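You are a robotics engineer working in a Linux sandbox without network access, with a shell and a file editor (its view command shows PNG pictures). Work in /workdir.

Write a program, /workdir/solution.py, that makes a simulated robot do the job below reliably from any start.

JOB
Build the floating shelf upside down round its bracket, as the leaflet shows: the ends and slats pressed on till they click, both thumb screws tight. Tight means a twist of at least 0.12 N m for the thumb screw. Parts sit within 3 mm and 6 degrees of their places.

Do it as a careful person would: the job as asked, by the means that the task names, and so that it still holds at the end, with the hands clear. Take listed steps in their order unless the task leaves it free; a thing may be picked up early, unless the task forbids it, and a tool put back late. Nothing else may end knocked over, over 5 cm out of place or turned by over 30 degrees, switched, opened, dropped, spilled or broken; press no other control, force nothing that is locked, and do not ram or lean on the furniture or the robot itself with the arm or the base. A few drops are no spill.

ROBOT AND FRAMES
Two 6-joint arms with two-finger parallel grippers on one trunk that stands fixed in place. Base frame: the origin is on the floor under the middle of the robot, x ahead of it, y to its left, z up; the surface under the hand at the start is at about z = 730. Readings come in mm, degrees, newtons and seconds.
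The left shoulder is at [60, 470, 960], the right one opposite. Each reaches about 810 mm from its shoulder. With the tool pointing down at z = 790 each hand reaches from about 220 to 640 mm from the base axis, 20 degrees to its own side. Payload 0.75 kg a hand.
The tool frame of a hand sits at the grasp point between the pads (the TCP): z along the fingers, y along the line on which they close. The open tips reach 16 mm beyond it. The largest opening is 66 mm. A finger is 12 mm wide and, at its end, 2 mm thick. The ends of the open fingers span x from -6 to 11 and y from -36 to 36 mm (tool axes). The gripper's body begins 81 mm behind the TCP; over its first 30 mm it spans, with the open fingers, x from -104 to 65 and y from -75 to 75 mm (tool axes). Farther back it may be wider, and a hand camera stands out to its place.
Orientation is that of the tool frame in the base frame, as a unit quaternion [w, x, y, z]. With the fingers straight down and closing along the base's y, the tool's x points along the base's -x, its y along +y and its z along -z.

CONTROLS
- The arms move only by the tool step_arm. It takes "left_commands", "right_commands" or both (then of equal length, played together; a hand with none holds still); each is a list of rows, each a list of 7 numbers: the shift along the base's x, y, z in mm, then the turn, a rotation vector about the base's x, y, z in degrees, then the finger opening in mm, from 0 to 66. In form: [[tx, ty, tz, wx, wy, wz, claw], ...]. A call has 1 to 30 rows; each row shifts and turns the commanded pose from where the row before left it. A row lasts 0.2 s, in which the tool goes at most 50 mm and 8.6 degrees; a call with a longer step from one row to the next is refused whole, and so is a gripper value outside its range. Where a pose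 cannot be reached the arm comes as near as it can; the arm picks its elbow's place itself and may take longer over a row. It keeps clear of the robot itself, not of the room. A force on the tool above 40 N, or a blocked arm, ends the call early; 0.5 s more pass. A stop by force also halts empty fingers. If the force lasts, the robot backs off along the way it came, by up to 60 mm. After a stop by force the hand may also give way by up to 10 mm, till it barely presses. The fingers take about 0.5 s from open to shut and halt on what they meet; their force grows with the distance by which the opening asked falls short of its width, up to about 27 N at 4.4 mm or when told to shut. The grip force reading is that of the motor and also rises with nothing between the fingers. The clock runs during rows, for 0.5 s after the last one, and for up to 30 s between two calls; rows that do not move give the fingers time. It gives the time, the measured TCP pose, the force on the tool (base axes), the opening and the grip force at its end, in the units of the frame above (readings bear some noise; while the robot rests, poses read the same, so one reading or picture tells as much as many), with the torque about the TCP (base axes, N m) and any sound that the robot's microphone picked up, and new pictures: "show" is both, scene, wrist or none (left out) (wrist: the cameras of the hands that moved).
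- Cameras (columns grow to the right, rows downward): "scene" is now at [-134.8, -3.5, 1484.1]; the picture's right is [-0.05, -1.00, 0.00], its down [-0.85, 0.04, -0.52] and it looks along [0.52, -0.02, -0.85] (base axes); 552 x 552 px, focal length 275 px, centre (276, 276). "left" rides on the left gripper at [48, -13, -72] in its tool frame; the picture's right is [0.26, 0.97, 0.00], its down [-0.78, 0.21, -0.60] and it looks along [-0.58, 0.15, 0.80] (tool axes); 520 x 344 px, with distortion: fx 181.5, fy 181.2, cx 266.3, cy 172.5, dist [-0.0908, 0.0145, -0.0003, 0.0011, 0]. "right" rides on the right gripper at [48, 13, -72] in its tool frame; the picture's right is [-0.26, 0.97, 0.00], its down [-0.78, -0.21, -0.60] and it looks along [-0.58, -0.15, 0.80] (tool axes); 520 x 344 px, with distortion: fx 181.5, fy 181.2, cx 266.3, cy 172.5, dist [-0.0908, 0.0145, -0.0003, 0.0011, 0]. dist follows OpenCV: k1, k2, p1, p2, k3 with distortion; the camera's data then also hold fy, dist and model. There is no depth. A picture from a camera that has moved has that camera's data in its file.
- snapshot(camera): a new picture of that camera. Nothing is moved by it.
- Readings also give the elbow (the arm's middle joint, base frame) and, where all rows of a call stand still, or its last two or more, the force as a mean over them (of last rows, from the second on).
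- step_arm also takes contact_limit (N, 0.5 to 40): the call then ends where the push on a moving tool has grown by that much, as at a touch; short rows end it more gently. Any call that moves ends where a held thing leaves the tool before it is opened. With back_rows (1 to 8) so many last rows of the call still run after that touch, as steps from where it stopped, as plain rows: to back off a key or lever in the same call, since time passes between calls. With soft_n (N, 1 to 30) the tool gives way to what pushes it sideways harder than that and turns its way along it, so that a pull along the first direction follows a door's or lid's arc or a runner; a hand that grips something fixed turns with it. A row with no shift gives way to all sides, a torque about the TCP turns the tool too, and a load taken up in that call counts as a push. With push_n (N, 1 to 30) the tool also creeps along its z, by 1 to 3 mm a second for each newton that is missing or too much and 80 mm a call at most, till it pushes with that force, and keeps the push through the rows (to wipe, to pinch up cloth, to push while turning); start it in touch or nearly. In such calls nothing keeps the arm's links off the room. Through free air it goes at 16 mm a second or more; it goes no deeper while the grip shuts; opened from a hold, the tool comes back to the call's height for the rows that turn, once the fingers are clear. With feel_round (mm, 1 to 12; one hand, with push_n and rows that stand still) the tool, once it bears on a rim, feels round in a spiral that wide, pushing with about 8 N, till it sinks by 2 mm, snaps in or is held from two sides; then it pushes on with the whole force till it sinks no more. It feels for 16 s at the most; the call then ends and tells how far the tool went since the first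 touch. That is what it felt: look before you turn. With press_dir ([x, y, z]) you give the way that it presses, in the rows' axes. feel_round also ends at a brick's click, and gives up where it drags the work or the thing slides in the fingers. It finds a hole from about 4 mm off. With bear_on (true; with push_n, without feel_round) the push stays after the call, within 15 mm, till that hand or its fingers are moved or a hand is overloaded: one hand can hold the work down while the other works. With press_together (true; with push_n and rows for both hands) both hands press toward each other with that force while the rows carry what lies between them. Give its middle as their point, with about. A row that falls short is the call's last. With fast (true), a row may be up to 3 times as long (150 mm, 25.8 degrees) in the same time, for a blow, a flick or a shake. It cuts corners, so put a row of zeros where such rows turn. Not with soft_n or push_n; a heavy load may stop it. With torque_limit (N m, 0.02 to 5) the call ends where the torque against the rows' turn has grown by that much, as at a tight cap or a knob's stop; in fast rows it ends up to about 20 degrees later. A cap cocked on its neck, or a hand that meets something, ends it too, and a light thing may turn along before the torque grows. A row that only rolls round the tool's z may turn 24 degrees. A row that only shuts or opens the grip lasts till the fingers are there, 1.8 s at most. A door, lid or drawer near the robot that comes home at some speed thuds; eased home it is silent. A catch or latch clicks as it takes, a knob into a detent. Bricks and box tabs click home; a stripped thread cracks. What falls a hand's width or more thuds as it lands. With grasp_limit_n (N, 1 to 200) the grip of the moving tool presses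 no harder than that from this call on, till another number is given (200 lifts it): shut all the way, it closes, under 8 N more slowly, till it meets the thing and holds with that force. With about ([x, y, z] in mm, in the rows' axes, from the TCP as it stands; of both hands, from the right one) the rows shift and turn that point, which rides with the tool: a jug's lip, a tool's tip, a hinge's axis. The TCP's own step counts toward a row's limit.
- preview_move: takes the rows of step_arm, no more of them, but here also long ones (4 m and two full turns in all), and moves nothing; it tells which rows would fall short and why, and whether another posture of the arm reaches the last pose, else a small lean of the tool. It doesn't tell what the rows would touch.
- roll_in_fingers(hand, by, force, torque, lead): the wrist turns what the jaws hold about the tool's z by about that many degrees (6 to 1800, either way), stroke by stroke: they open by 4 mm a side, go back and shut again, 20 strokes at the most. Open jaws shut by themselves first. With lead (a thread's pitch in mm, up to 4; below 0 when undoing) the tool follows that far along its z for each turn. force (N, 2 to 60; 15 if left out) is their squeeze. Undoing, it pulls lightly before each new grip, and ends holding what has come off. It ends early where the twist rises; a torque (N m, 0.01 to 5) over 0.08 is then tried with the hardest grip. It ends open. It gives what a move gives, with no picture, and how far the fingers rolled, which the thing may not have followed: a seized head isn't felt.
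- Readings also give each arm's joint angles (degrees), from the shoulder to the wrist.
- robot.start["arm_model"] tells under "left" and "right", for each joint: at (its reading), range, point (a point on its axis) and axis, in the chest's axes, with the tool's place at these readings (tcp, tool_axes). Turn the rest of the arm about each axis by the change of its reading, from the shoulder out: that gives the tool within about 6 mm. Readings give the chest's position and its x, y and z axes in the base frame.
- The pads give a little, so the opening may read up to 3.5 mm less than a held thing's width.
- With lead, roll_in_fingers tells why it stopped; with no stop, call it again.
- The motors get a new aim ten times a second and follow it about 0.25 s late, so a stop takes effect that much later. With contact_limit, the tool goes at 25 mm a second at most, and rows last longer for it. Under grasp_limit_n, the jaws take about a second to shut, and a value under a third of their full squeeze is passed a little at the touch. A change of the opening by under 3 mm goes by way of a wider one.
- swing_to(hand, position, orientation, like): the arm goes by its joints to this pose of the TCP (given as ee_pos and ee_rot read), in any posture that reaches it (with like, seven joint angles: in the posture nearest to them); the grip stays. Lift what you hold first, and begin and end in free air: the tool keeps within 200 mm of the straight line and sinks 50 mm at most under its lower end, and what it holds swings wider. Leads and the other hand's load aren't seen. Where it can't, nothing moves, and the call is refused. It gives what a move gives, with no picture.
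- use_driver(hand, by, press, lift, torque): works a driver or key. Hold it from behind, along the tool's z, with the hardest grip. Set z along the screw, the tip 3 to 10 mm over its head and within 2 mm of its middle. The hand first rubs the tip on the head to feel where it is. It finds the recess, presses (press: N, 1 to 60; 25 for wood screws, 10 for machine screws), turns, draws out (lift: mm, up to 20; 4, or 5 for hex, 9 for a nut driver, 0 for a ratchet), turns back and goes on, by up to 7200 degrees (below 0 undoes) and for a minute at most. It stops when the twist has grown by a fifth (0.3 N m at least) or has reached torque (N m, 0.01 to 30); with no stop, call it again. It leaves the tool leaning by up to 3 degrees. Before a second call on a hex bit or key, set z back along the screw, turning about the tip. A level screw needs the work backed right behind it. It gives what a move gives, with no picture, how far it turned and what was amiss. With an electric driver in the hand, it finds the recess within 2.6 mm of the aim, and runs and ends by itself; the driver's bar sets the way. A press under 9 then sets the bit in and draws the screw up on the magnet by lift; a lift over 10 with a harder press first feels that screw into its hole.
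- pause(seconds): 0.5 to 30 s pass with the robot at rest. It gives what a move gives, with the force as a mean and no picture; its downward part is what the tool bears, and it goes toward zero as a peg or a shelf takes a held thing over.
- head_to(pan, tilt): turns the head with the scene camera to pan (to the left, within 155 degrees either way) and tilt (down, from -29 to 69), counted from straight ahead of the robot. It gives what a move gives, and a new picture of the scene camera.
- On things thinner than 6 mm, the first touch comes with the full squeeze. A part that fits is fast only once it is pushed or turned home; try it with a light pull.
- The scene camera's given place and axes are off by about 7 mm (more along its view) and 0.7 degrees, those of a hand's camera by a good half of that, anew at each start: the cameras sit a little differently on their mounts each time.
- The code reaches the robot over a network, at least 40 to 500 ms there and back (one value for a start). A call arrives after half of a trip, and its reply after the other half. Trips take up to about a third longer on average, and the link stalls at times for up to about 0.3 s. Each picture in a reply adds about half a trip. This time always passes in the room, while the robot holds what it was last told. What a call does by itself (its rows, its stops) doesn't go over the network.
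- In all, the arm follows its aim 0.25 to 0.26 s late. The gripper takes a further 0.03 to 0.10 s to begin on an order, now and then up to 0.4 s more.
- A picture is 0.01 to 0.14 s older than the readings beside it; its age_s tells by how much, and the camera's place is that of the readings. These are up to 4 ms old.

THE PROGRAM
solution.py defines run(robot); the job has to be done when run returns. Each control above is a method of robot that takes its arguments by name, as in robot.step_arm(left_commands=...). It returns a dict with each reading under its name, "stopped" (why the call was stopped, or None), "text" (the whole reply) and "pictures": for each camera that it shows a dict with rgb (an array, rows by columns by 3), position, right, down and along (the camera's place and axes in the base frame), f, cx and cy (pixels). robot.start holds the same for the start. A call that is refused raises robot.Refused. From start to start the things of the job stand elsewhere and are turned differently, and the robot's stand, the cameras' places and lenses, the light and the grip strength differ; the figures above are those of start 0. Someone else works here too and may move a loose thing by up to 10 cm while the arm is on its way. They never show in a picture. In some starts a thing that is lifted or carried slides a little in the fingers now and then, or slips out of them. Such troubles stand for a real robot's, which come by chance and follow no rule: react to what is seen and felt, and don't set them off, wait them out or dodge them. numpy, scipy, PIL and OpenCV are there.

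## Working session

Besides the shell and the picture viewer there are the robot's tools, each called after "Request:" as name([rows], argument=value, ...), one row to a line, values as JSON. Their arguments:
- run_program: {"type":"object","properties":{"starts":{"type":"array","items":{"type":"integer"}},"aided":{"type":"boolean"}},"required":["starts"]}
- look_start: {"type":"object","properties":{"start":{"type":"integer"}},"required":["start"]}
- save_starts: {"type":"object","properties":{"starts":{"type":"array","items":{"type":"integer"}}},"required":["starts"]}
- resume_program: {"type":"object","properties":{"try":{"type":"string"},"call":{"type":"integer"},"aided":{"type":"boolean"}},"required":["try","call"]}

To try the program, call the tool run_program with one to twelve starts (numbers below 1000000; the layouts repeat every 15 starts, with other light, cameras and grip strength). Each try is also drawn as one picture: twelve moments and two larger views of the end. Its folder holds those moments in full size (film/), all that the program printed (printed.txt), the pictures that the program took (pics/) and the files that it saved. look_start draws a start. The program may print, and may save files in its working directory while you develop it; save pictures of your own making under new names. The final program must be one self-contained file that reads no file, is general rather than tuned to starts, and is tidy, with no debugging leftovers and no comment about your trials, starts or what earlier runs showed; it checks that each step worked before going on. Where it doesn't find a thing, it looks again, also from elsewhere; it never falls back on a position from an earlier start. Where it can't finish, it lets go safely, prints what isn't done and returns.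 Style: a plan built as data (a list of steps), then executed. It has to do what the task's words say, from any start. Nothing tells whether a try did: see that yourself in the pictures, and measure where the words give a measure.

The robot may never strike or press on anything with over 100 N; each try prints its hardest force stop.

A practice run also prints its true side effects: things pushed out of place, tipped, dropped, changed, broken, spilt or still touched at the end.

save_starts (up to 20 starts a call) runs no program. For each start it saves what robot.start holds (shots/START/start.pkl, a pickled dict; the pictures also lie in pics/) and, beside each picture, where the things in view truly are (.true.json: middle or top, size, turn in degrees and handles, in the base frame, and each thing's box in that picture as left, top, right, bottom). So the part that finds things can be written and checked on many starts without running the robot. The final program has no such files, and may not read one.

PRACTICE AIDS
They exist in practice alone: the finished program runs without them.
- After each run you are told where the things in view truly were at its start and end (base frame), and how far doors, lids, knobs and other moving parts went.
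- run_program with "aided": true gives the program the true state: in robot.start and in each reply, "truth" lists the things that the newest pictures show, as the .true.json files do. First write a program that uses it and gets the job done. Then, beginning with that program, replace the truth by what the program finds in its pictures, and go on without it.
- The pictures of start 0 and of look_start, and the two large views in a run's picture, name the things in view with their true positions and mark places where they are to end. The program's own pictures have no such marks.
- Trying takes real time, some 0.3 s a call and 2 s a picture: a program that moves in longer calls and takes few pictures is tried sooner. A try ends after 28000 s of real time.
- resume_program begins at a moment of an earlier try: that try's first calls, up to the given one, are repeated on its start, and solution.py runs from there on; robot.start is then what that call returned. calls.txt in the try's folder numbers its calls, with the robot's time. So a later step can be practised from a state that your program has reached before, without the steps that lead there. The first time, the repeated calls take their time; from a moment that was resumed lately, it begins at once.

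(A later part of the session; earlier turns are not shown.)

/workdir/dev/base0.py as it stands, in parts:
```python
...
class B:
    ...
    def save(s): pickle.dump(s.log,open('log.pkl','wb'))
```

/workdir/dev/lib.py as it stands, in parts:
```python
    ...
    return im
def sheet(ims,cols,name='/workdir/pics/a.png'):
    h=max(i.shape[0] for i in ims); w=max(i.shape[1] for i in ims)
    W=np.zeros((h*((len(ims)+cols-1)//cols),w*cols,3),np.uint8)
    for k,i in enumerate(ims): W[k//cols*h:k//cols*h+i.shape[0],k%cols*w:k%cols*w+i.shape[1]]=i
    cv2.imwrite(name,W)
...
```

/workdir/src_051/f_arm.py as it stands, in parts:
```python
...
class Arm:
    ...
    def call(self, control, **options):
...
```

Request:
run_program(starts=[600,601,602,603,604,605,606,607,608,609,610,611], aided=false)

```text
start 600: the program ran to its end; ended at 1418 s after 863 calls; force stops 0; side effects: none; picture: runs/051_start600/film.png
truly, at the start (base frame, mm): notched rib middle [412.0, 195.0, 757.0], turned -92.0 degrees; notched rib middle [304.0, 247.0, 757.0], turned -4.0 degrees; notched rib middle [352.0, 295.0, 757.0], turned -175.0 degrees; long spar middle [425.0, 165.0, 755.0], turned 0.0 degrees; wall bracket middle [323.0, -50.0, 754.0], turned -90.0 degrees; shelf end piece middle [459.0, 255.0, 758.0], turned 96.0 degrees; shelf end piece middle [465.0, 295.0, 758.0], turned -88.0 degrees; plain slat middle [425.0, -388.0, 754.0], turned 0.0 degrees; drilled slat middle [425.0, -298.0, 754.0], turned 0.0 degrees; thumb screw middle [436.0, 348.0, 754.0], turned -176.0 degrees; thumb screw middle [418.0, -34.0, 754.0], turned -84.0 degrees; floating shelf parts board middle [425.0, -50.0, 746.0], turned -90.0 degrees; shelf top panel middle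 [524.0, -50.0, 763.0], turned -90.0 degrees
truly, at the end (base frame, mm): long spar middle [431.0, -51.0, 765.0], turned -86.0 degrees; wall bracket middle [427.0, -52.0, 764.0], turned -86.0 degrees; shelf end piece middle [442.0, -213.0, 768.0], turned -86.0 degrees; plain slat middle [459.0, -49.0, 784.0], turned -86.0 degrees; drilled slat middle [403.0, -53.0, 784.0], turned -86.0 degrees; thumb screw middle [411.0, -163.0, 783.0], turned -29.0 degrees; thumb screw middle [396.0, 57.0, 783.0], turned -21.0 degrees; round foot middle [520.0, -545.0, 739.0], turned -90.0 degrees; finial collar middle [520.0, -625.0, 735.0], turned -90.0 degrees; ball bead middle [520.0, -715.0, 744.0], turned -90.0 degrees; tapered stem middle [610.0, -545.0, 741.0], turned -90.0 degrees; candle cup middle [610.0, -625.0, 747.0], turned -90.0 degrees
The shelf is built, and both thumb screws are tight.

start 601: the program ran to its end; ended at 1239 s after 814 calls; force stops 0; side effects: none; picture: runs/051_start601/film.png
truly, at the start (base frame, mm): notched rib middle [415.0, 118.0, 757.0], turned 180.0 degrees; notched rib middle [324.0, 368.0, 757.0], turned -90.0 degrees; notched rib middle [305.0, 402.0, 757.0], turned -91.0 degrees; long spar middle [425.0, 265.0, 755.0], turned 0.0 degrees; wall bracket middle [323.0, 50.0, 754.0], turned -90.0 degrees; shelf end piece middle [318.0, 329.0, 758.0], turned -90.0 degrees; shelf end piece middle [465.0, 395.0, 758.0], turned -88.0 degrees; plain slat middle [425.0, -288.0, 754.0], turned 0.0 degrees; drilled slat middle [425.0, -198.0, 754.0], turned 0.0 degrees; thumb screw middle [414.0, 232.0, 754.0], turned 92.0 degrees; thumb screw middle [513.0, 439.0, 754.0], turned -55.0 degrees; floating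 shelf parts board middle [425.0, 50.0, 746.0], turned -90.0 degrees; shelf top panel middle [524.0, 50.0, 763.0], turned -90.0 degrees; floating shelf leaflet middle [752.0, 94.0, 863.0], turned -96.0 degrees
truly, at the end (base frame, mm): long spar middle [446.0, 15.0, 765.0], turned 92.0 degrees; wall bracket middle [441.0, 15.0, 764.0], turned -88.0 degrees; shelf end piece middle [452.0, -147.0, 768.0], turned -88.0 degrees; shelf end piece middle [440.0, 179.0, 768.0], turned -88.0 degrees; plain slat middle [474.0, 17.0, 784.0], turned -88.0 degrees; drilled slat middle [418.0, 15.0, 784.0], turned 92.0 degrees; thumb screw middle [422.0, -95.0, 783.0], turned -167.0 degrees; thumb screw middle [414.0, 125.0, 783.0], turned 53.0 degrees; finial collar middle [520.0, -525.0, 735.0], turned -90.0 degrees; round foot middle [520.0, -445.0, 739.0], turned -90.0 degrees; ball bead middle [520.0, -615.0, 744.0], turned -90.0 degrees; spacer ring middle [520.0, -695.0, 734.0], turned -90.0 degrees; candle cup middle [610.0, -525.0, 747.0], turned -90.0 degrees; tapered stem middle [610.0, -445.0, 741.0], turned -90.0 degrees
The shelf is built, and both thumb screws are tight.

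start 602: the program ran to its end; ended at 1310 s after 817 calls; force stops 0; side effects: none; picture: runs/051_start602/film.png
truly, at the start (base frame, mm): notched rib middle [370.0, 270.0, 757.0], turned -87.0 degrees; notched rib middle [374.0, 318.0, 757.0], turned -90.0 degrees; notched rib middle [378.0, 366.0, 757.0], turned -93.0 degrees; long spar middle [443.0, 221.0, 755.0], turned -178.0 degrees; wall bracket middle [373.0, 0.0, 754.0], turned -90.0 degrees; shelf end piece middle [515.0, 285.0, 758.0], turned -92.0 degrees; shelf end piece middle [555.0, 358.0, 758.0], turned 32.0 degrees; plain slat middle [475.0, -338.0, 754.0], turned 0.0 degrees; drilled slat middle [475.0, -248.0, 754.0], turned 0.0 degrees; thumb screw middle [484.0, 104.0, 754.0], turned -85.0 degrees; thumb screw middle [619.0, 295.0, 758.0], turned -90.0 degrees; floating shelf parts board middle [475.0, 0.0, 746.0], turned -90.0 degrees; shelf top panel middle [574.0, 0.0, 763.0], turned -90.0 degrees
truly, at the end (base frame, mm): long spar middle [486.0, -24.0, 765.0], turned -90.0 degrees; wall bracket middle [481.0, -24.0, 764.0], turned -90.0 degrees; shelf end piece middle [485.0, 140.0, 768.0], turned 90.0 degrees; plain slat middle [514.0, -23.0, 784.0], turned -90.0 degrees; drilled slat middle [458.0, -23.0, 784.0], turned -90.0 degrees; thumb screw middle [458.0, -133.0, 783.0], turned 29.0 degrees; thumb screw middle [458.0, 87.0, 783.0], turned -12.0 degrees; round foot middle [570.0, -495.0, 739.0], turned -90.0 degrees; finial collar middle [570.0, -575.0, 735.0], turned -90.0 degrees; ball bead middle [570.0, -665.0, 744.0], turned -90.0 degrees
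The shelf is built, and both thumb screws are tight.

start 603: the program ran to its end; ended at 1432 s after 945 calls; force stops 0; side effects: none; picture: runs/051_start603/film.png
truly, at the start (base frame, mm): notched rib middle [370.0, 270.0, 757.0], turned -87.0 degrees; notched rib middle [466.0, 103.0, 757.0], turned 16.0 degrees; notched rib middle [409.0, 355.0, 757.0], turned 148.0 degrees; long spar middle [451.0, 219.0, 755.0], turned 180.0 degrees; wall bracket middle [373.0, 0.0, 754.0], turned -90.0 degrees; shelf end piece middle [515.0, 285.0, 758.0], turned -92.0 degrees; shelf end piece middle [555.0, 369.0, 758.0], turned 36.0 degrees; plain slat middle [475.0, -338.0, 754.0], turned 0.0 degrees; drilled slat middle [475.0, -248.0, 754.0], turned 0.0 degrees; thumb screw middle [450.0, 179.0, 754.0], turned 173.0 degrees; thumb screw middle [659.0, 239.0, 743.0], turned 8.0 degrees; floating shelf parts board middle [475.0, 0.0, 746.0], turned -90.0 degrees; shelf top panel middle [574.0, 0.0, 763.0], turned -90.0 degrees
truly, at the end (base frame, mm): long spar middle [482.0, -34.0, 765.0], turned -83.0 degrees; wall bracket middle [477.0, -34.0, 764.0], turned -83.0 degrees; shelf end piece middle [462.0, 128.0, 768.0], turned 97.0 degrees; plain slat middle [509.0, -31.0, 784.0], turned -83.0 degrees; drilled slat middle [454.0, -37.0, 784.0], turned -83.0 degrees; thumb screw middle [467.0, -146.0, 783.0], turned -43.0 degrees; thumb screw middle [440.0, 72.0, 783.0], turned 144.0 degrees; round foot middle [570.0, -495.0, 739.0], turned -90.0 degrees; finial collar middle [570.0, -575.0, 735.0], turned -90.0 degrees; ball bead middle [570.0, -665.0, 744.0], turned -90.0 degrees
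Could not slide the bracket through the spar: the bracket's arms did not go through the windows
The shelf is built, and both thumb screws are tight.

start 604: the program ran to its end; ended at 1533 s after 861 calls; force stops 0; side effects: none; picture: runs/051_start604/film.png
truly, at the start (base frame, mm): notched rib middle [436.0, 264.0, 757.0], turned 120.0 degrees; notched rib middle [374.0, 318.0, 757.0], turned -90.0 degrees; notched rib middle [378.0, 366.0, 757.0], turned -93.0 degrees; long spar middle [278.0, 230.0, 736.0], turned 89.0 degrees; wall bracket middle [373.0, 0.0, 754.0], turned -90.0 degrees; shelf end piece middle [485.0, 130.0, 758.0], turned 173.0 degrees; shelf end piece middle [515.0, 345.0, 758.0], turned -88.0 degrees; plain slat middle [475.0, -338.0, 754.0], turned 0.0 degrees; drilled slat middle [475.0, -248.0, 754.0], turned 0.0 degrees; thumb screw middle [520.0, 225.0, 754.0], turned -153.0 degrees; thumb screw middle [656.0, 243.0, 745.0], turned 27.0 degrees; floating shelf parts board middle [475.0, 0.0, 746.0], turned -90.0 degrees; shelf top panel middle [574.0, 0.0, 763.0], turned -90.0 degrees
truly, at the end (base frame, mm): wall bracket middle [484.0, -14.0, 764.0], turned -95.0 degrees; shelf end piece middle [475.0, -176.0, 768.0], turned -95.0 degrees; shelf end piece middle [502.0, 148.0, 768.0], turned -95.0 degrees; plain slat middle [516.0, -16.0, 784.0], turned -95.0 degrees; drilled slat middle [460.0, -12.0, 784.0], turned -95.0 degrees; thumb screw middle [451.0, -121.0, 783.0], turned -18.0 degrees; thumb screw middle [469.0, 98.0, 783.0], turned 77.0 degrees; round foot middle [570.0, -495.0, 739.0], turned -90.0 degrees; finial collar middle [570.0, -575.0, 735.0], turned -90.0 degrees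; ball bead middle [570.0, -665.0, 744.0], turned -90.0 degrees; tapered stem middle [660.0, -495.0, 741.0], turned -90.0 degrees; candle cup middle [660.0, -575.0, 747.0], turned -90.0 degrees
The shelf is built, and both thumb screws are tight.

start 605: the program ran to its end; ended at 1333 s after 858 calls; force stops 0; side effects: none; picture: runs/051_start605/film.png
truly, at the start (base frame, mm): notched rib middle [474.0, 41.0, 757.0], turned -162.0 degrees; notched rib middle [280.0, 69.0, 736.0], turned -119.0 degrees; notched rib middle [391.0, 353.0, 757.0], turned 86.0 degrees; long spar middle [475.0, 215.0, 755.0], turned 0.0 degrees; wall bracket middle [373.0, 0.0, 754.0], turned -90.0 degrees; shelf end piece middle [515.0, 285.0, 758.0], turned -92.0 degrees; shelf end piece middle [515.0, 345.0, 758.0], turned -88.0 degrees; plain slat middle [475.0, -338.0, 754.0], turned 0.0 degrees; drilled slat middle [475.0, -248.0, 754.0], turned 0.0 degrees; thumb screw middle [465.0, 405.0, 743.0], turned -159.0 degrees; thumb screw middle [656.0, 198.0, 745.0], turned 4.0 degrees; floating shelf parts board middle [475.0, 0.0, 746.0], turned -90.0 degrees; shelf top panel middle [574.0, 0.0, 763.0], turned -90.0 degrees
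truly, at the end (base frame, mm): long spar middle [480.0, -33.0, 765.0], turned -88.0 degrees; wall bracket middle [476.0, -33.0, 764.0], turned -88.0 degrees; plain slat middle [508.0, -32.0, 784.0], turned -88.0 degrees; drilled slat middle [452.0, -34.0, 784.0], turned -88.0 degrees; thumb screw middle [448.0, 76.0, 783.0], turned 141.0 degrees; round foot middle [570.0, -495.0, 739.0], turned -90.0 degrees; finial collar middle [570.0, -575.0, 735.0], turned -90.0 degrees; ball bead middle [570.0, -665.0, 744.0], turned -90.0 degrees
Could not find the parts: not found: end
The shelf is built, and both thumb screws are tight.

start 606: the program ran to its end; ended at 1317 s after 844 calls; force stops 0; side effects: none; picture: runs/051_start606/film.png
truly, at the start (base frame, mm): notched rib middle [370.0, 170.0, 757.0], turned -87.0 degrees; notched rib middle [305.0, 268.0, 757.0], turned -7.0 degrees; notched rib middle [378.0, 266.0, 757.0], turned -93.0 degrees; long spar middle [475.0, 115.0, 755.0], turned 0.0 degrees; wall bracket middle [373.0, -100.0, 754.0], turned -90.0 degrees; shelf end piece middle [567.0, 298.0, 758.0], turned -89.0 degrees; shelf end piece middle [494.0, 187.0, 758.0], turned 80.0 degrees; plain slat middle [475.0, -438.0, 754.0], turned 0.0 degrees; drilled slat middle [475.0, -348.0, 754.0], turned 0.0 degrees; thumb screw middle [479.0, 294.0, 754.0], turned -11.0 degrees; thumb screw middle [545.0, 241.0, 754.0], turned 87.0 degrees; floating shelf parts board middle [475.0, -100.0, 746.0], turned -90.0 degrees; shelf top panel middle [574.0, -100.0, 763.0], turned -90.0 degrees
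truly, at the end (base frame, mm): wall bracket middle [484.0, -36.0, 764.0], turned -97.0 degrees; shelf end piece middle [508.0, 124.0, 768.0], turned -97.0 degrees; shelf end piece middle [470.0, -200.0, 768.0], turned -97.0 degrees; plain slat middle [517.0, -41.0, 784.0], turned -97.0 degrees; drilled slat middle [461.0, -34.0, 784.0], turned -97.0 degrees; thumb screw middle [448.0, -144.0, 783.0], turned 121.0 degrees; thumb screw middle [474.0, 75.0, 783.0], turned -172.0 degrees; round foot middle [570.0, -595.0, 739.0], turned -90.0 degrees; finial collar middle [570.0, -675.0, 735.0], turned -90.0 degrees
The shelf is built, and both thumb screws are tight.

start 607: the program ran to its end; ended at 1406 s after 877 calls; force stops 0; side effects: none; picture: runs/051_start607/film.png
truly, at the start (base frame, mm): notched rib middle [381.0, 175.0, 757.0], turned 118.0 degrees; notched rib middle [371.0, 240.0, 757.0], turned 89.0 degrees; notched rib middle [404.0, 278.0, 757.0], turned -92.0 degrees; long spar middle [475.0, 115.0, 755.0], turned 0.0 degrees; wall bracket middle [376.0, -70.0, 754.0], turned -93.0 degrees; shelf end piece middle [547.0, 161.0, 758.0], turned 86.0 degrees; shelf end piece middle [515.0, 245.0, 758.0], turned -88.0 degrees; plain slat middle [475.0, -438.0, 754.0], turned 0.0 degrees; drilled slat middle [475.0, -348.0, 754.0], turned 0.0 degrees; thumb screw middle [655.0, 235.0, 743.0], turned 12.0 degrees; thumb screw middle [645.0, 294.0, 754.0], turned 131.0 degrees; floating shelf parts board middle [475.0, -100.0, 746.0], turned -90.0 degrees; shelf top panel middle [574.0, -100.0, 763.0], turned -90.0 degrees
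truly, at the end (base frame, mm): long spar middle [485.0, -72.0, 765.0], turned -90.0 degrees; wall bracket middle [481.0, -72.0, 764.0], turned -90.0 degrees; shelf end piece middle [484.0, -235.0, 768.0], turned -90.0 degrees; shelf end piece middle [486.0, 91.0, 768.0], turned -90.0 degrees; plain slat middle [513.0, -72.0, 784.0], turned -90.0 degrees; drilled slat middle [457.0, -72.0, 784.0], turned -90.0 degrees; thumb screw middle [458.0, 38.0, 783.0], turned -153.0 degrees; thumb screw middle [457.0, -182.0, 783.0], turned -157.0 degrees; round foot middle [570.0, -595.0, 739.0], turned -90.0 degrees; finial collar middle [570.0, -675.0, 735.0], turned -90.0 degrees
The shelf is built, and both thumb screws are tight.

start 608: the program ran to its end; ended at 1893 s after 994 calls; force stops 1, the hardest at 40 N; side effects: none; picture: runs/051_start608/film.png
truly, at the start (base frame, mm): notched rib middle [464.0, 191.0, 757.0], turned -179.0 degrees; notched rib middle [374.0, 168.0, 757.0], turned -90.0 degrees; notched rib middle [348.0, 247.0, 757.0], turned -103.0 degrees; long spar middle [475.0, 65.0, 755.0], turned 0.0 degrees; wall bracket middle [373.0, -150.0, 754.0], turned -90.0 degrees; shelf end piece middle [494.0, 110.0, 758.0], turned -92.0 degrees; shelf end piece middle [530.0, 214.0, 758.0], turned -35.0 degrees; plain slat middle [475.0, -488.0, 754.0], turned 0.0 degrees; drilled slat middle [475.0, -398.0, 754.0], turned 0.0 degrees; thumb screw middle [451.0, -75.0, 754.0], turned 0.0 degrees; thumb screw middle [639.0, 179.0, 758.0], turned -93.0 degrees; floating shelf parts board middle [475.0, -150.0, 746.0], turned -90.0 degrees; shelf top panel middle [574.0, -150.0, 763.0], turned -90.0 degrees
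truly, at the end (base frame, mm): wall bracket middle [478.0, -172.0, 764.0], turned -93.0 degrees; shelf end piece middle [472.0, -336.0, 768.0], turned -93.0 degrees; shelf end piece middle [493.0, -10.0, 768.0], turned -93.0 degrees; plain slat middle [510.0, -175.0, 784.0], turned -94.0 degrees; drilled slat middle [455.0, -171.0, 784.0], turned 86.0 degrees; thumb screw middle [448.0, -281.0, 783.0], turned 134.0 degrees; thumb screw middle [461.0, -61.0, 783.0], turned 22.0 degrees; round foot middle [570.0, -645.0, 739.0], turned -90.0 degrees; finial collar middle [570.0, -725.0, 735.0], turned -90.0 degrees
Could not put the left thumb screw in: the left arm was stopped: stopped in row 3 (left hand): the force on the tool passed its limit at 40 N (the readings are from after the stop); the commanded pose is now the measured one
The shelf is built, and both thumb screws are tight.

start 609: the program ran to its end; ended at 1206 s after 719 calls; force stops 0; side effects: none; picture: runs/051_start609/film.png
truly, at the start (base frame, mm): notched rib middle [311.0, 85.0, 757.0], turned 92.0 degrees; notched rib middle [324.0, 218.0, 757.0], turned -90.0 degrees; notched rib middle [555.0, 297.0, 757.0], turned 93.0 degrees; long spar middle [425.0, 115.0, 755.0], turned 0.0 degrees; wall bracket middle [323.0, -100.0, 754.0], turned -90.0 degrees; shelf end piece middle [415.0, -144.0, 758.0], turned -157.0 degrees; shelf end piece middle [474.0, 195.0, 758.0], turned -76.0 degrees; plain slat middle [425.0, -438.0, 754.0], turned 0.0 degrees; drilled slat middle [425.0, -348.0, 754.0], turned 0.0 degrees; thumb screw middle [609.0, 181.0, 745.0], turned 46.0 degrees; thumb screw middle [604.0, 126.0, 745.0], turned 119.0 degrees; floating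 shelf parts board middle [425.0, -100.0, 746.0], turned -90.0 degrees; shelf top panel middle [524.0, -100.0, 763.0], turned -90.0 degrees
truly, at the end (base frame, mm): long spar middle [435.0, -66.0, 765.0], turned -92.0 degrees; wall bracket middle [431.0, -67.0, 764.0], turned -92.0 degrees; shelf end piece middle [430.0, -229.0, 768.0], turned 88.0 degrees; plain slat middle [463.0, -67.0, 784.0], turned -92.0 degrees; drilled slat middle [407.0, -65.0, 784.0], turned 88.0 degrees; thumb screw middle [404.0, -175.0, 783.0], turned 33.0 degrees; thumb screw middle [411.0, 45.0, 783.0], turned -106.0 degrees; round foot middle [520.0, -595.0, 739.0], turned -90.0 degrees; finial collar middle [520.0, -675.0, 735.0], turned -90.0 degrees; tapered stem middle [610.0, -595.0, 741.0], turned -90.0 degrees; ball bead middle [520.0, -765.0, 744.0], turned -90.0 degrees; candle cup middle [610.0, -675.0, 747.0], turned -90.0 degrees
The shelf is built, and both thumb screws are tight.

start 610: the program ran to its end; ended at 1409 s after 912 calls; force stops 0; side effects: none; picture: runs/051_start610/film.png
truly, at the start (base frame, mm): notched rib middle [370.0, 270.0, 757.0], turned -87.0 degrees; notched rib middle [349.0, 185.0, 757.0], turned 91.0 degrees; notched rib middle [378.0, 366.0, 757.0], turned -93.0 degrees; long spar middle [475.0, 215.0, 755.0], turned 0.0 degrees; wall bracket middle [441.0, -4.0, 751.0], turned -90.0 degrees; shelf end piece middle [490.0, 253.0, 758.0], turned -102.0 degrees; shelf end piece middle [515.0, 345.0, 758.0], turned -88.0 degrees; plain slat middle [475.0, -338.0, 754.0], turned 0.0 degrees; drilled slat middle [475.0, -248.0, 754.0], turned 0.0 degrees; thumb screw middle [696.0, 369.0, 745.0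], turned 42.0 degrees; thumb screw middle [329.0, 146.0, 754.0], turned -98.0 degrees; floating shelf parts board middle [475.0, 0.0, 746.0], turned -90.0 degrees; shelf top panel middle [574.0, 0.0, 763.0], turned -90.0 degrees
truly, at the end (base frame, mm): wall bracket middle [484.0, -15.0, 764.0], turned -93.0 degrees; shelf end piece middle [481.0, -177.0, 768.0], turned -93.0 degrees; shelf end piece middle [497.0, 148.0, 768.0], turned -93.0 degrees; plain slat middle [517.0, -16.0, 784.0], turned -93.0 degrees; drilled slat middle [461.0, -13.0, 784.0], turned 87.0 degrees; thumb screw middle [455.0, -123.0, 783.0], turned 53.0 degrees; thumb screw middle [467.0, 97.0, 783.0], turned 167.0 degrees; round foot middle [570.0, -495.0, 739.0], turned -90.0 degrees; finial collar middle [570.0, -575.0, 735.0], turned -90.0 degrees; ball bead middle [570.0, -665.0, 744.0], turned -90.0 degrees; tapered stem middle [660.0, -495.0, 741.0], turned -90.0 degrees; candle cup middle [660.0, -575.0, 747.0], turned -90.0 degrees
Could not slide the panel within reach of both hands: the right arm was stopped: stopped in row 9 (right hand): the held thing left the tool; the commanded pose is now the measured one
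Could not slide the bracket through the spar: the bracket has shifted in the fingers
While freeing a hand: the right arm was stopped: stopped in row 5 (right hand): the held thing left the tool; the commanded pose is now the measured one
The shelf is built, and both thumb screws are tight.

start 611: the program ran to its end; ended at 1321 s after 777 calls; force stops 0; side effects: none; picture: runs/051_start611/film.png
truly, at the start (base frame, mm): notched rib middle [320.0, 170.0, 757.0], turned -87.0 degrees; notched rib middle [324.0, 218.0, 757.0], turned -90.0 degrees; notched rib middle [482.0, 293.0, 757.0], turned -77.0 degrees; long spar middle [425.0, 115.0, 755.0], turned 0.0 degrees; wall bracket middle [323.0, -100.0, 754.0], turned -90.0 degrees; shelf end piece middle [465.0, 185.0, 758.0], turned -92.0 degrees; shelf end piece middle [465.0, 245.0, 758.0], turned -88.0 degrees; plain slat middle [425.0, -438.0, 754.0], turned 0.0 degrees; drilled slat middle [425.0, -348.0, 754.0], turned 0.0 degrees; thumb screw middle [649.0, 252.0, 745.0], turned -99.0 degrees; thumb screw middle [569.0, 195.0, 758.0], turned -90.0 degrees; floating shelf parts board middle [425.0, -100.0, 746.0], turned -90.0 degrees; shelf top panel middle [524.0, -100.0, 763.0], turned -90.0 degrees; floating shelf leaflet middle [748.0, -140.0, 863.0], turned -94.0 degrees
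truly, at the end (base frame, mm): notched rib middle [436.0, -134.0, 762.0], turned -88.0 degrees; notched rib middle [434.0, -74.0, 762.0], turned 92.0 degrees; notched rib middle [432.0, -15.0, 762.0], turned 92.0 degrees; long spar middle [434.0, -74.0, 765.0], turned -88.0 degrees; wall bracket middle [377.0, -100.0, 791.0], turned -89.0 degrees; shelf end piece middle [440.0, -237.0, 768.0], turned -88.0 degrees; shelf end piece middle [428.0, 88.0, 768.0], turned -88.0 degrees; plain slat middle [425.0, -437.0, 754.0], turned 0.0 degrees; drilled slat middle [425.0, -347.0, 754.0], turned 0.0 degrees; thumb screw middle [649.0, 252.0, 745.0], turned -99.0 degrees; thumb screw middle [562.0, 197.0, 758.0], turned -89.0 degrees; round foot middle [520.0, -595.0, 739.0], turned -90.0 degrees; finial collar middle [520.0, -675.0, 735.0], turned -90.0 degrees; tapered stem middle [610.0, -595.0, 741.0], turned -90.0 degrees; ball bead middle [520.0, -765.0, 744.0], turned -90.0 degrees
Could not slide the bracket through the spar: the bracket's arms did not go through the windows
Could not slide the panel within reach of both hands: the fingers missed the bracket
Could not slide the bracket through the spar: no hand can bring the bracket to its place
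Could not slide the bracket through the spar: no hand can bring the bracket to its place
While freeing a hand: the right arm was stopped: it does not reach
Could not slide the bracket through the spar: no hand can bring the bracket to its place
Could not slide the bracket through the spar: no hand can bring the bracket to its place
Could not slide the bracket through the spar: no hand can bring the bracket to its place
Could not slide the bracket through the spar: no hand can bring the bracket to its place
Could not slide the bracket through the spar: the right arm was stopped: it does not reach
Not done: slide the bracket through the spar; line the bracket up; set the plain slat on its dowels; press the plain slat till it clicks; set the drilled slat on its dowels; press the drilled slat till it clicks; push the bracket flush; put the right thumb screw in; tighten the right thumb screw; put the left thumb screw in; tighten the left thumb screw
```

```bash
cd /workdir; ls runs/051_start611 runs/051_start611/film; ls runs/051_start611/pics | wc -l; head -5 runs/051_start611/calls.txt | cut -c1-200; python - <<'E'
from PIL import Image
import glob
fs=[sorted(glob.glob(f'/workdir/runs/051_start{s}/film/*'))[-2:] for s in range(600,612)]
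print(fs[0],[Image.open(f).size for f in fs[0]])
E
```

```text
runs/051_start611:
calls.txt
film
film.png
pics
printed.txt
solution.py

runs/051_start611/film:
00_0s.png
01_32s.png
02_95s.png
03_137s.png
04_200s.png
05_319s.png
06_441s.png
07_670s.png
08_787s.png
09_923s.png
10_1146s.png
11_1321s.png
460
1 2.8 s step_arm
2 3.6 s swing_to
3 7.0 s step_arm
4 7.8 s swing_to
5 7.9 s snapshot
['/workdir/runs/051_start600/film/10_1255s.png', '/workdir/runs/051_start600/film/11_1418s.png'] [(640, 400), (640, 400)]
```

View /workdir/runs/051_start611/film.png

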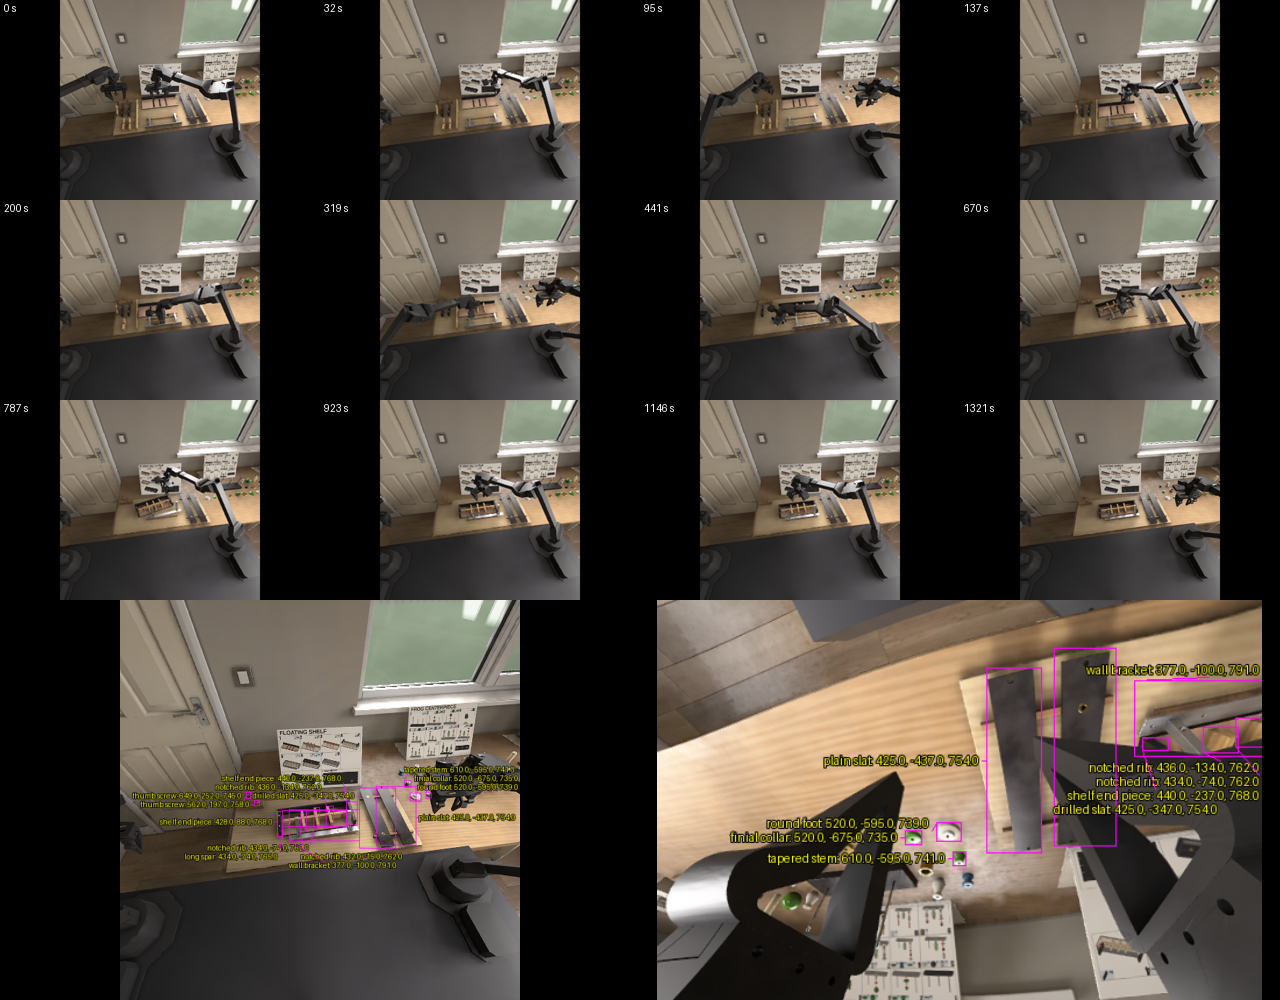

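```bash
cd /workdir; ls runs/051_start611/pics | sed -n '1,4p;200,204p'; cat runs/051_start611/pics/$(ls runs/051_start611/pics | grep json | sed -n 100p) | head -c 600; echo; grep snapshot runs/051_start611/calls.txt | awk '{printf "%d:%s(c%s) ", NR, $2, $1}' | cut -c900-3600
```

```text
000_left.json
000_left.png
000_right.json
000_right.png
354_right.png
358_left.json
358_left.png
360_left.json
360_left.png
{"position": [522.8, -245.5, 874.1], "right": [-0.3261, -0.9407, 0.0937], "down": [-0.5686, 0.2743, 0.7755], "along": [-0.7552, 0.1996, -0.6243], "f": 181.5, "cx": 266.3, "cy": 172.5, "fy": 181.2, "dist": [-0.0908, 0.0145, -0.0003, 0.0011, 0], "model": "radial", "age_s": 0.101}
95.2(c195) 67:301.6(c197) 68:303.8(c199) 69:305.2(c201) 70:320.3(c212) 71:320.7(c213) 72:324.6(c215) 73:328.5(c217) 74:330.5(c219) 75:338.5(c226) 76:343.0(c228) 77:344.8(c230) 78:346.3(c232) 79:377.9(c255) 80:378.3(c256) 81:391.8(c258) 82:395.2(c260) 83:397.3(c262) 84:404.4(c268) 85:409.1(c270) 86:411.1(c272) 87:412.5(c274) 88:421.6(c281) 89:432.4(c285) 90:435.2(c287) 91:437.2(c289) 92:444.6(c295) 93:449.5(c297) 94:451.9(c299) 95:453.5(c301) 96:470.2(c313) 97:470.6(c314) 98:481.5(c318) 99:485.1(c320) 100:487.2(c322) 101:494.4(c328) 102:496.8(c330) 103:499.0(c332) 104:500.6(c334) 105:516.8(c345) 106:517.2(c346) 107:526.5(c349) 108:526.7(c350) 109:530.6(c352) 110:530.8(c353) 111:534.4(c355) 112:538.1(c357) 113:540.2(c359) 114:547.4(c365) 115:549.2(c367) 116:551.7(c369) 117:552.1(c370) 118:554.6(c372) 119:555.0(c373) 120:567.4(c384) 121:567.8(c385) 122:569.3(c387) 123:570.9(c389) 124:583.7(c400) 125:600.0(c414) 126:620.8(c432) 127:623.5(c434) 128:625.5(c436) 129:638.6(c447) 130:640.4(c449) 131:642.2(c451) 132:655.3(c462) 133:655.7(c463) 134:657.0(c465) 135:658.5(c467) 136:671.8(c478) 137:673.2(c480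) 138:674.6(c482) 139:687.5(c493) 140:705.6(c504) 141:709.2(c506) 142:714.0(c508) 143:725.1(c511) 144:729.1(c513) 145:732.7(c515) 146:740.5(c517) 147:744.4(c519) 148:746.4(c521) 149:779.4(c545) 150:783.4(c547) 151:787.4(c549) 152:793.7(c551) 153:797.7(c553) 154:802.1(c555) 155:818.7(c559) 156:824.3(c561) 157:826.5(c563) 158:842.0(c574) 159:851.5(c578) 160:855.1(c580) 161:859.5(c582) 162:866.3(c584) 163:868.3(c586) 164:870.5(c588) 165:872.5(c590) 166:874.9(c592) 167:877.1(c594) 168:879.3(c596) 169:886.9(c599) 170:888.7(c601) 171:891.0(c603) 172:893.0(c605) 173:895.4(c607) 174:897.9(c609) 175:913.9(c612) 176:918.3(c614) 177:922.7(c616) 178:935.4(c619) 179:939.0(c621) 180:943.5(c623) 181:956.0(c627) 182:959.6(c629) 183:964.0(c631) 184:968.8(c633) 185:972.8(c635) 186:980.4(c638) 187:994.5(c646) 188:998.1(c648) 189:1002.1(c650) 190:1010.7(c652) 191:1014.7(c654) 192:1019.1(c656) 193:1034.8(c659) 194:1067.3(c676) 195:1071.3(c678) 196:1075.7(c680) 197:1086.0(c683) 198:1090.4(c685) 199:1094.8(c687) 200:1114.6(c695) 201:1118.6(c697) 202:1123.0(c699) 203:1131.7(c701) 204:1135.8(c703) 205:1140.2(c705) 206:1159.3(c712) 207:1163.3(c714) 208:1167.9(c716) 209:1176.7(c718) 210:1180.8(c720) 211:1185.2(c722) 212:1204.2(c729) 213:1208.2(c731) 214:1212.2(c733) 215:1223.2(c736) 216:1227.3(c738) 217:1231.3(c740) 218:1248.7(c747) 219:1252.3(c749) 220:1256.3(c751) 221:1263.6(c753) 222:1267.6(c755) 223:1272.0(c757) 224:1285.7(c760) 225:1304.2(c772) 226:1308.3(c774) 227:1312.7(c776) 
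```

```bash
cd /workdir; cat > dev/pp.py <<'E'
import sys,glob,cv2,numpy as np
# pp.py DIR cols scale call... : raw pictures of a run by call number
d,c,s=sys.argv[1],int(sys.argv[2]),float(sys.argv[3]); ims=[]
for n in sys.argv[4:]:
    f=glob.glob(f'/workdir/runs/{d}/pics/{int(n):03d}_*.png')[0]; im=np.ascontiguousarray(cv2.resize(cv2.imread(f),None,fx=s,fy=s,interpolation=cv2.INTER_CUBIC)[::-1,::-1]); cv2.putText(im,f.split('/')[-1],(4,14),0,.5,(0,255,255),1); ims.append(im)
ims+=[0*ims[0]]*(-len(ims)%c)
cv2.imwrite('/workdir/pics/a.png',np.vstack([np.hstack(ims[k:k+c]) for k in range(0,len(ims),c)]))
E
python dev/pp.py 051_start611 4 0.95 370 373 385 400 414 432 436 447 463 478 493 504 506 517 521 545
```

```text
Traceback (most recent call last):
  File "/workdir/dev/pp.py", line 5, in <module>
    f=glob.glob(f'/workdir/runs/{d}/pics/{int(n):03d}_*.png')[0]; im=np.ascontiguousarray(cv2.resize(cv2.imread(f),None,fx=s,fy=s,interpolation=cv2.INTER_CUBIC)[::-1,::-1]); cv2.putText(im,f.split('/')[-1],(4,14),0,.5,(0,255,255),1); ims.append(im)
      ~~~~~~~~~~~~~~~~~~~~~~~~~~~~~~~~~~~~~~~~~~~~~~~~~~~~~~~^^^
IndexError: list index out of range
```

View /workdir/pics/a.png

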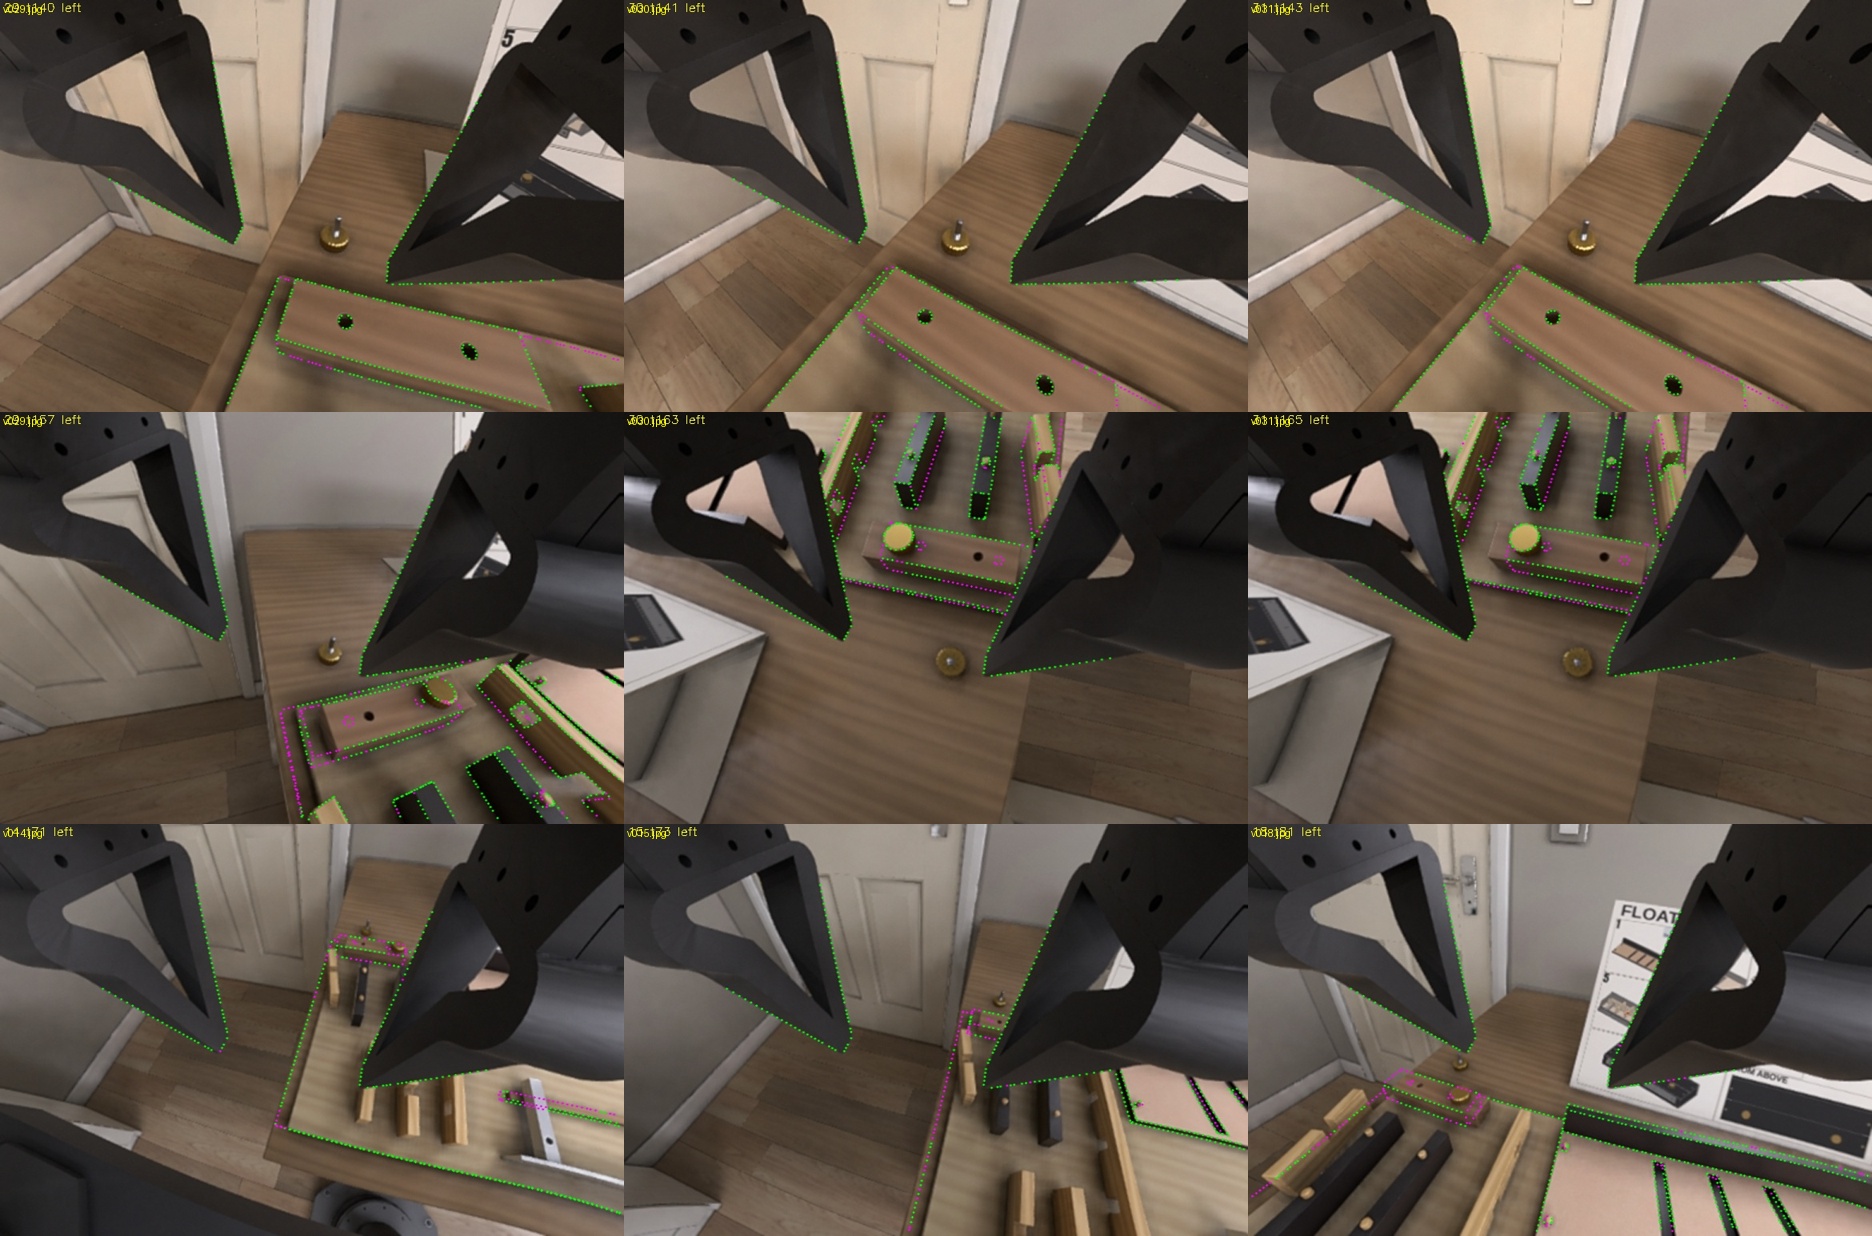

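```bash
cd /workdir; ls; ls runs | tail -15; cat dev/pp.py; wc -l solution.py src/*.py; du -sh /workdir
```

```text
dev
pics
runs
shots
solution.py
src
src_038
src_040
src_041
src_048
src_049
src_050
src_051
src_old1
start0
050_start416
050_start417
050_start419
051_start600
051_start601
051_start602
051_start603
051_start604
051_start605
051_start606
051_start607
051_start608
051_start609
051_start610
051_start611
import sys,glob,cv2,numpy as np
# pp.py DIR cols scale call... : raw pictures of a run by call number
d,c,s=sys.argv[1],int(sys.argv[2]),float(sys.argv[3]); ims=[]
for n in sys.argv[4:]:
    f=glob.glob(f'/workdir/runs/{d}/pics/{int(n):03d}_*.png')[0]; im=np.ascontiguousarray(cv2.resize(cv2.imread(f),None,fx=s,fy=s,interpolation=cv2.INTER_CUBIC)[::-1,::-1]); cv2.putText(im,f.split('/')[-1],(4,14),0,.5,(0,255,255),1); ims.append(im)
ims+=[0*ims[0]]*(-len(ims)%c)
cv2.imwrite('/workdir/pics/a.png',np.vstack([np.hstack(ims[k:k+c]) for k in range(0,len(ims),c)]))
  3066 solution.py
   122 src/a_math.py
   126 src/b_shapes.py
    53 src/c_parts.py
   243 src/d_vision.py
    61 src/e_kinematics.py
   192 src/f_arm.py
   216 src/g_scene.py
   352 src/h_planning.py
   443 src/i1_finding.py
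   189 src/i2_looking.py
   321 src/j_handling.py
   499 src/k_seating.py
   265 src/m_plan.py
  6148 total
4.6G	/workdir
```

```bash
cd /workdir; python - <<'E'
from PIL import Image
ims=[]
for n in range(600,606):
    im=Image.open(f'runs/051_start{n}/film.png').convert('RGB')
    ims.append(im.crop((0,600,1280,1000)))
W=Image.new('RGB',(1280*2,400*3))
for i,im in enumerate(ims): W.paste(im,((i%2)*1280,(i//2)*400))
W=W.resize((1920,900))
W.save('pics/a.png')
E
ls runs/051_start600 runs/051_start600/film
```

```text
runs/051_start600:
calls.txt
film
film.png
pics
printed.txt
solution.py

runs/051_start600/film:
00_0s.png
01_35s.png
02_93s.png
03_153s.png
04_240s.png
05_332s.png
06_509s.png
07_705s.png
08_868s.png
09_1016s.png
10_1255s.png
11_1418s.png
```

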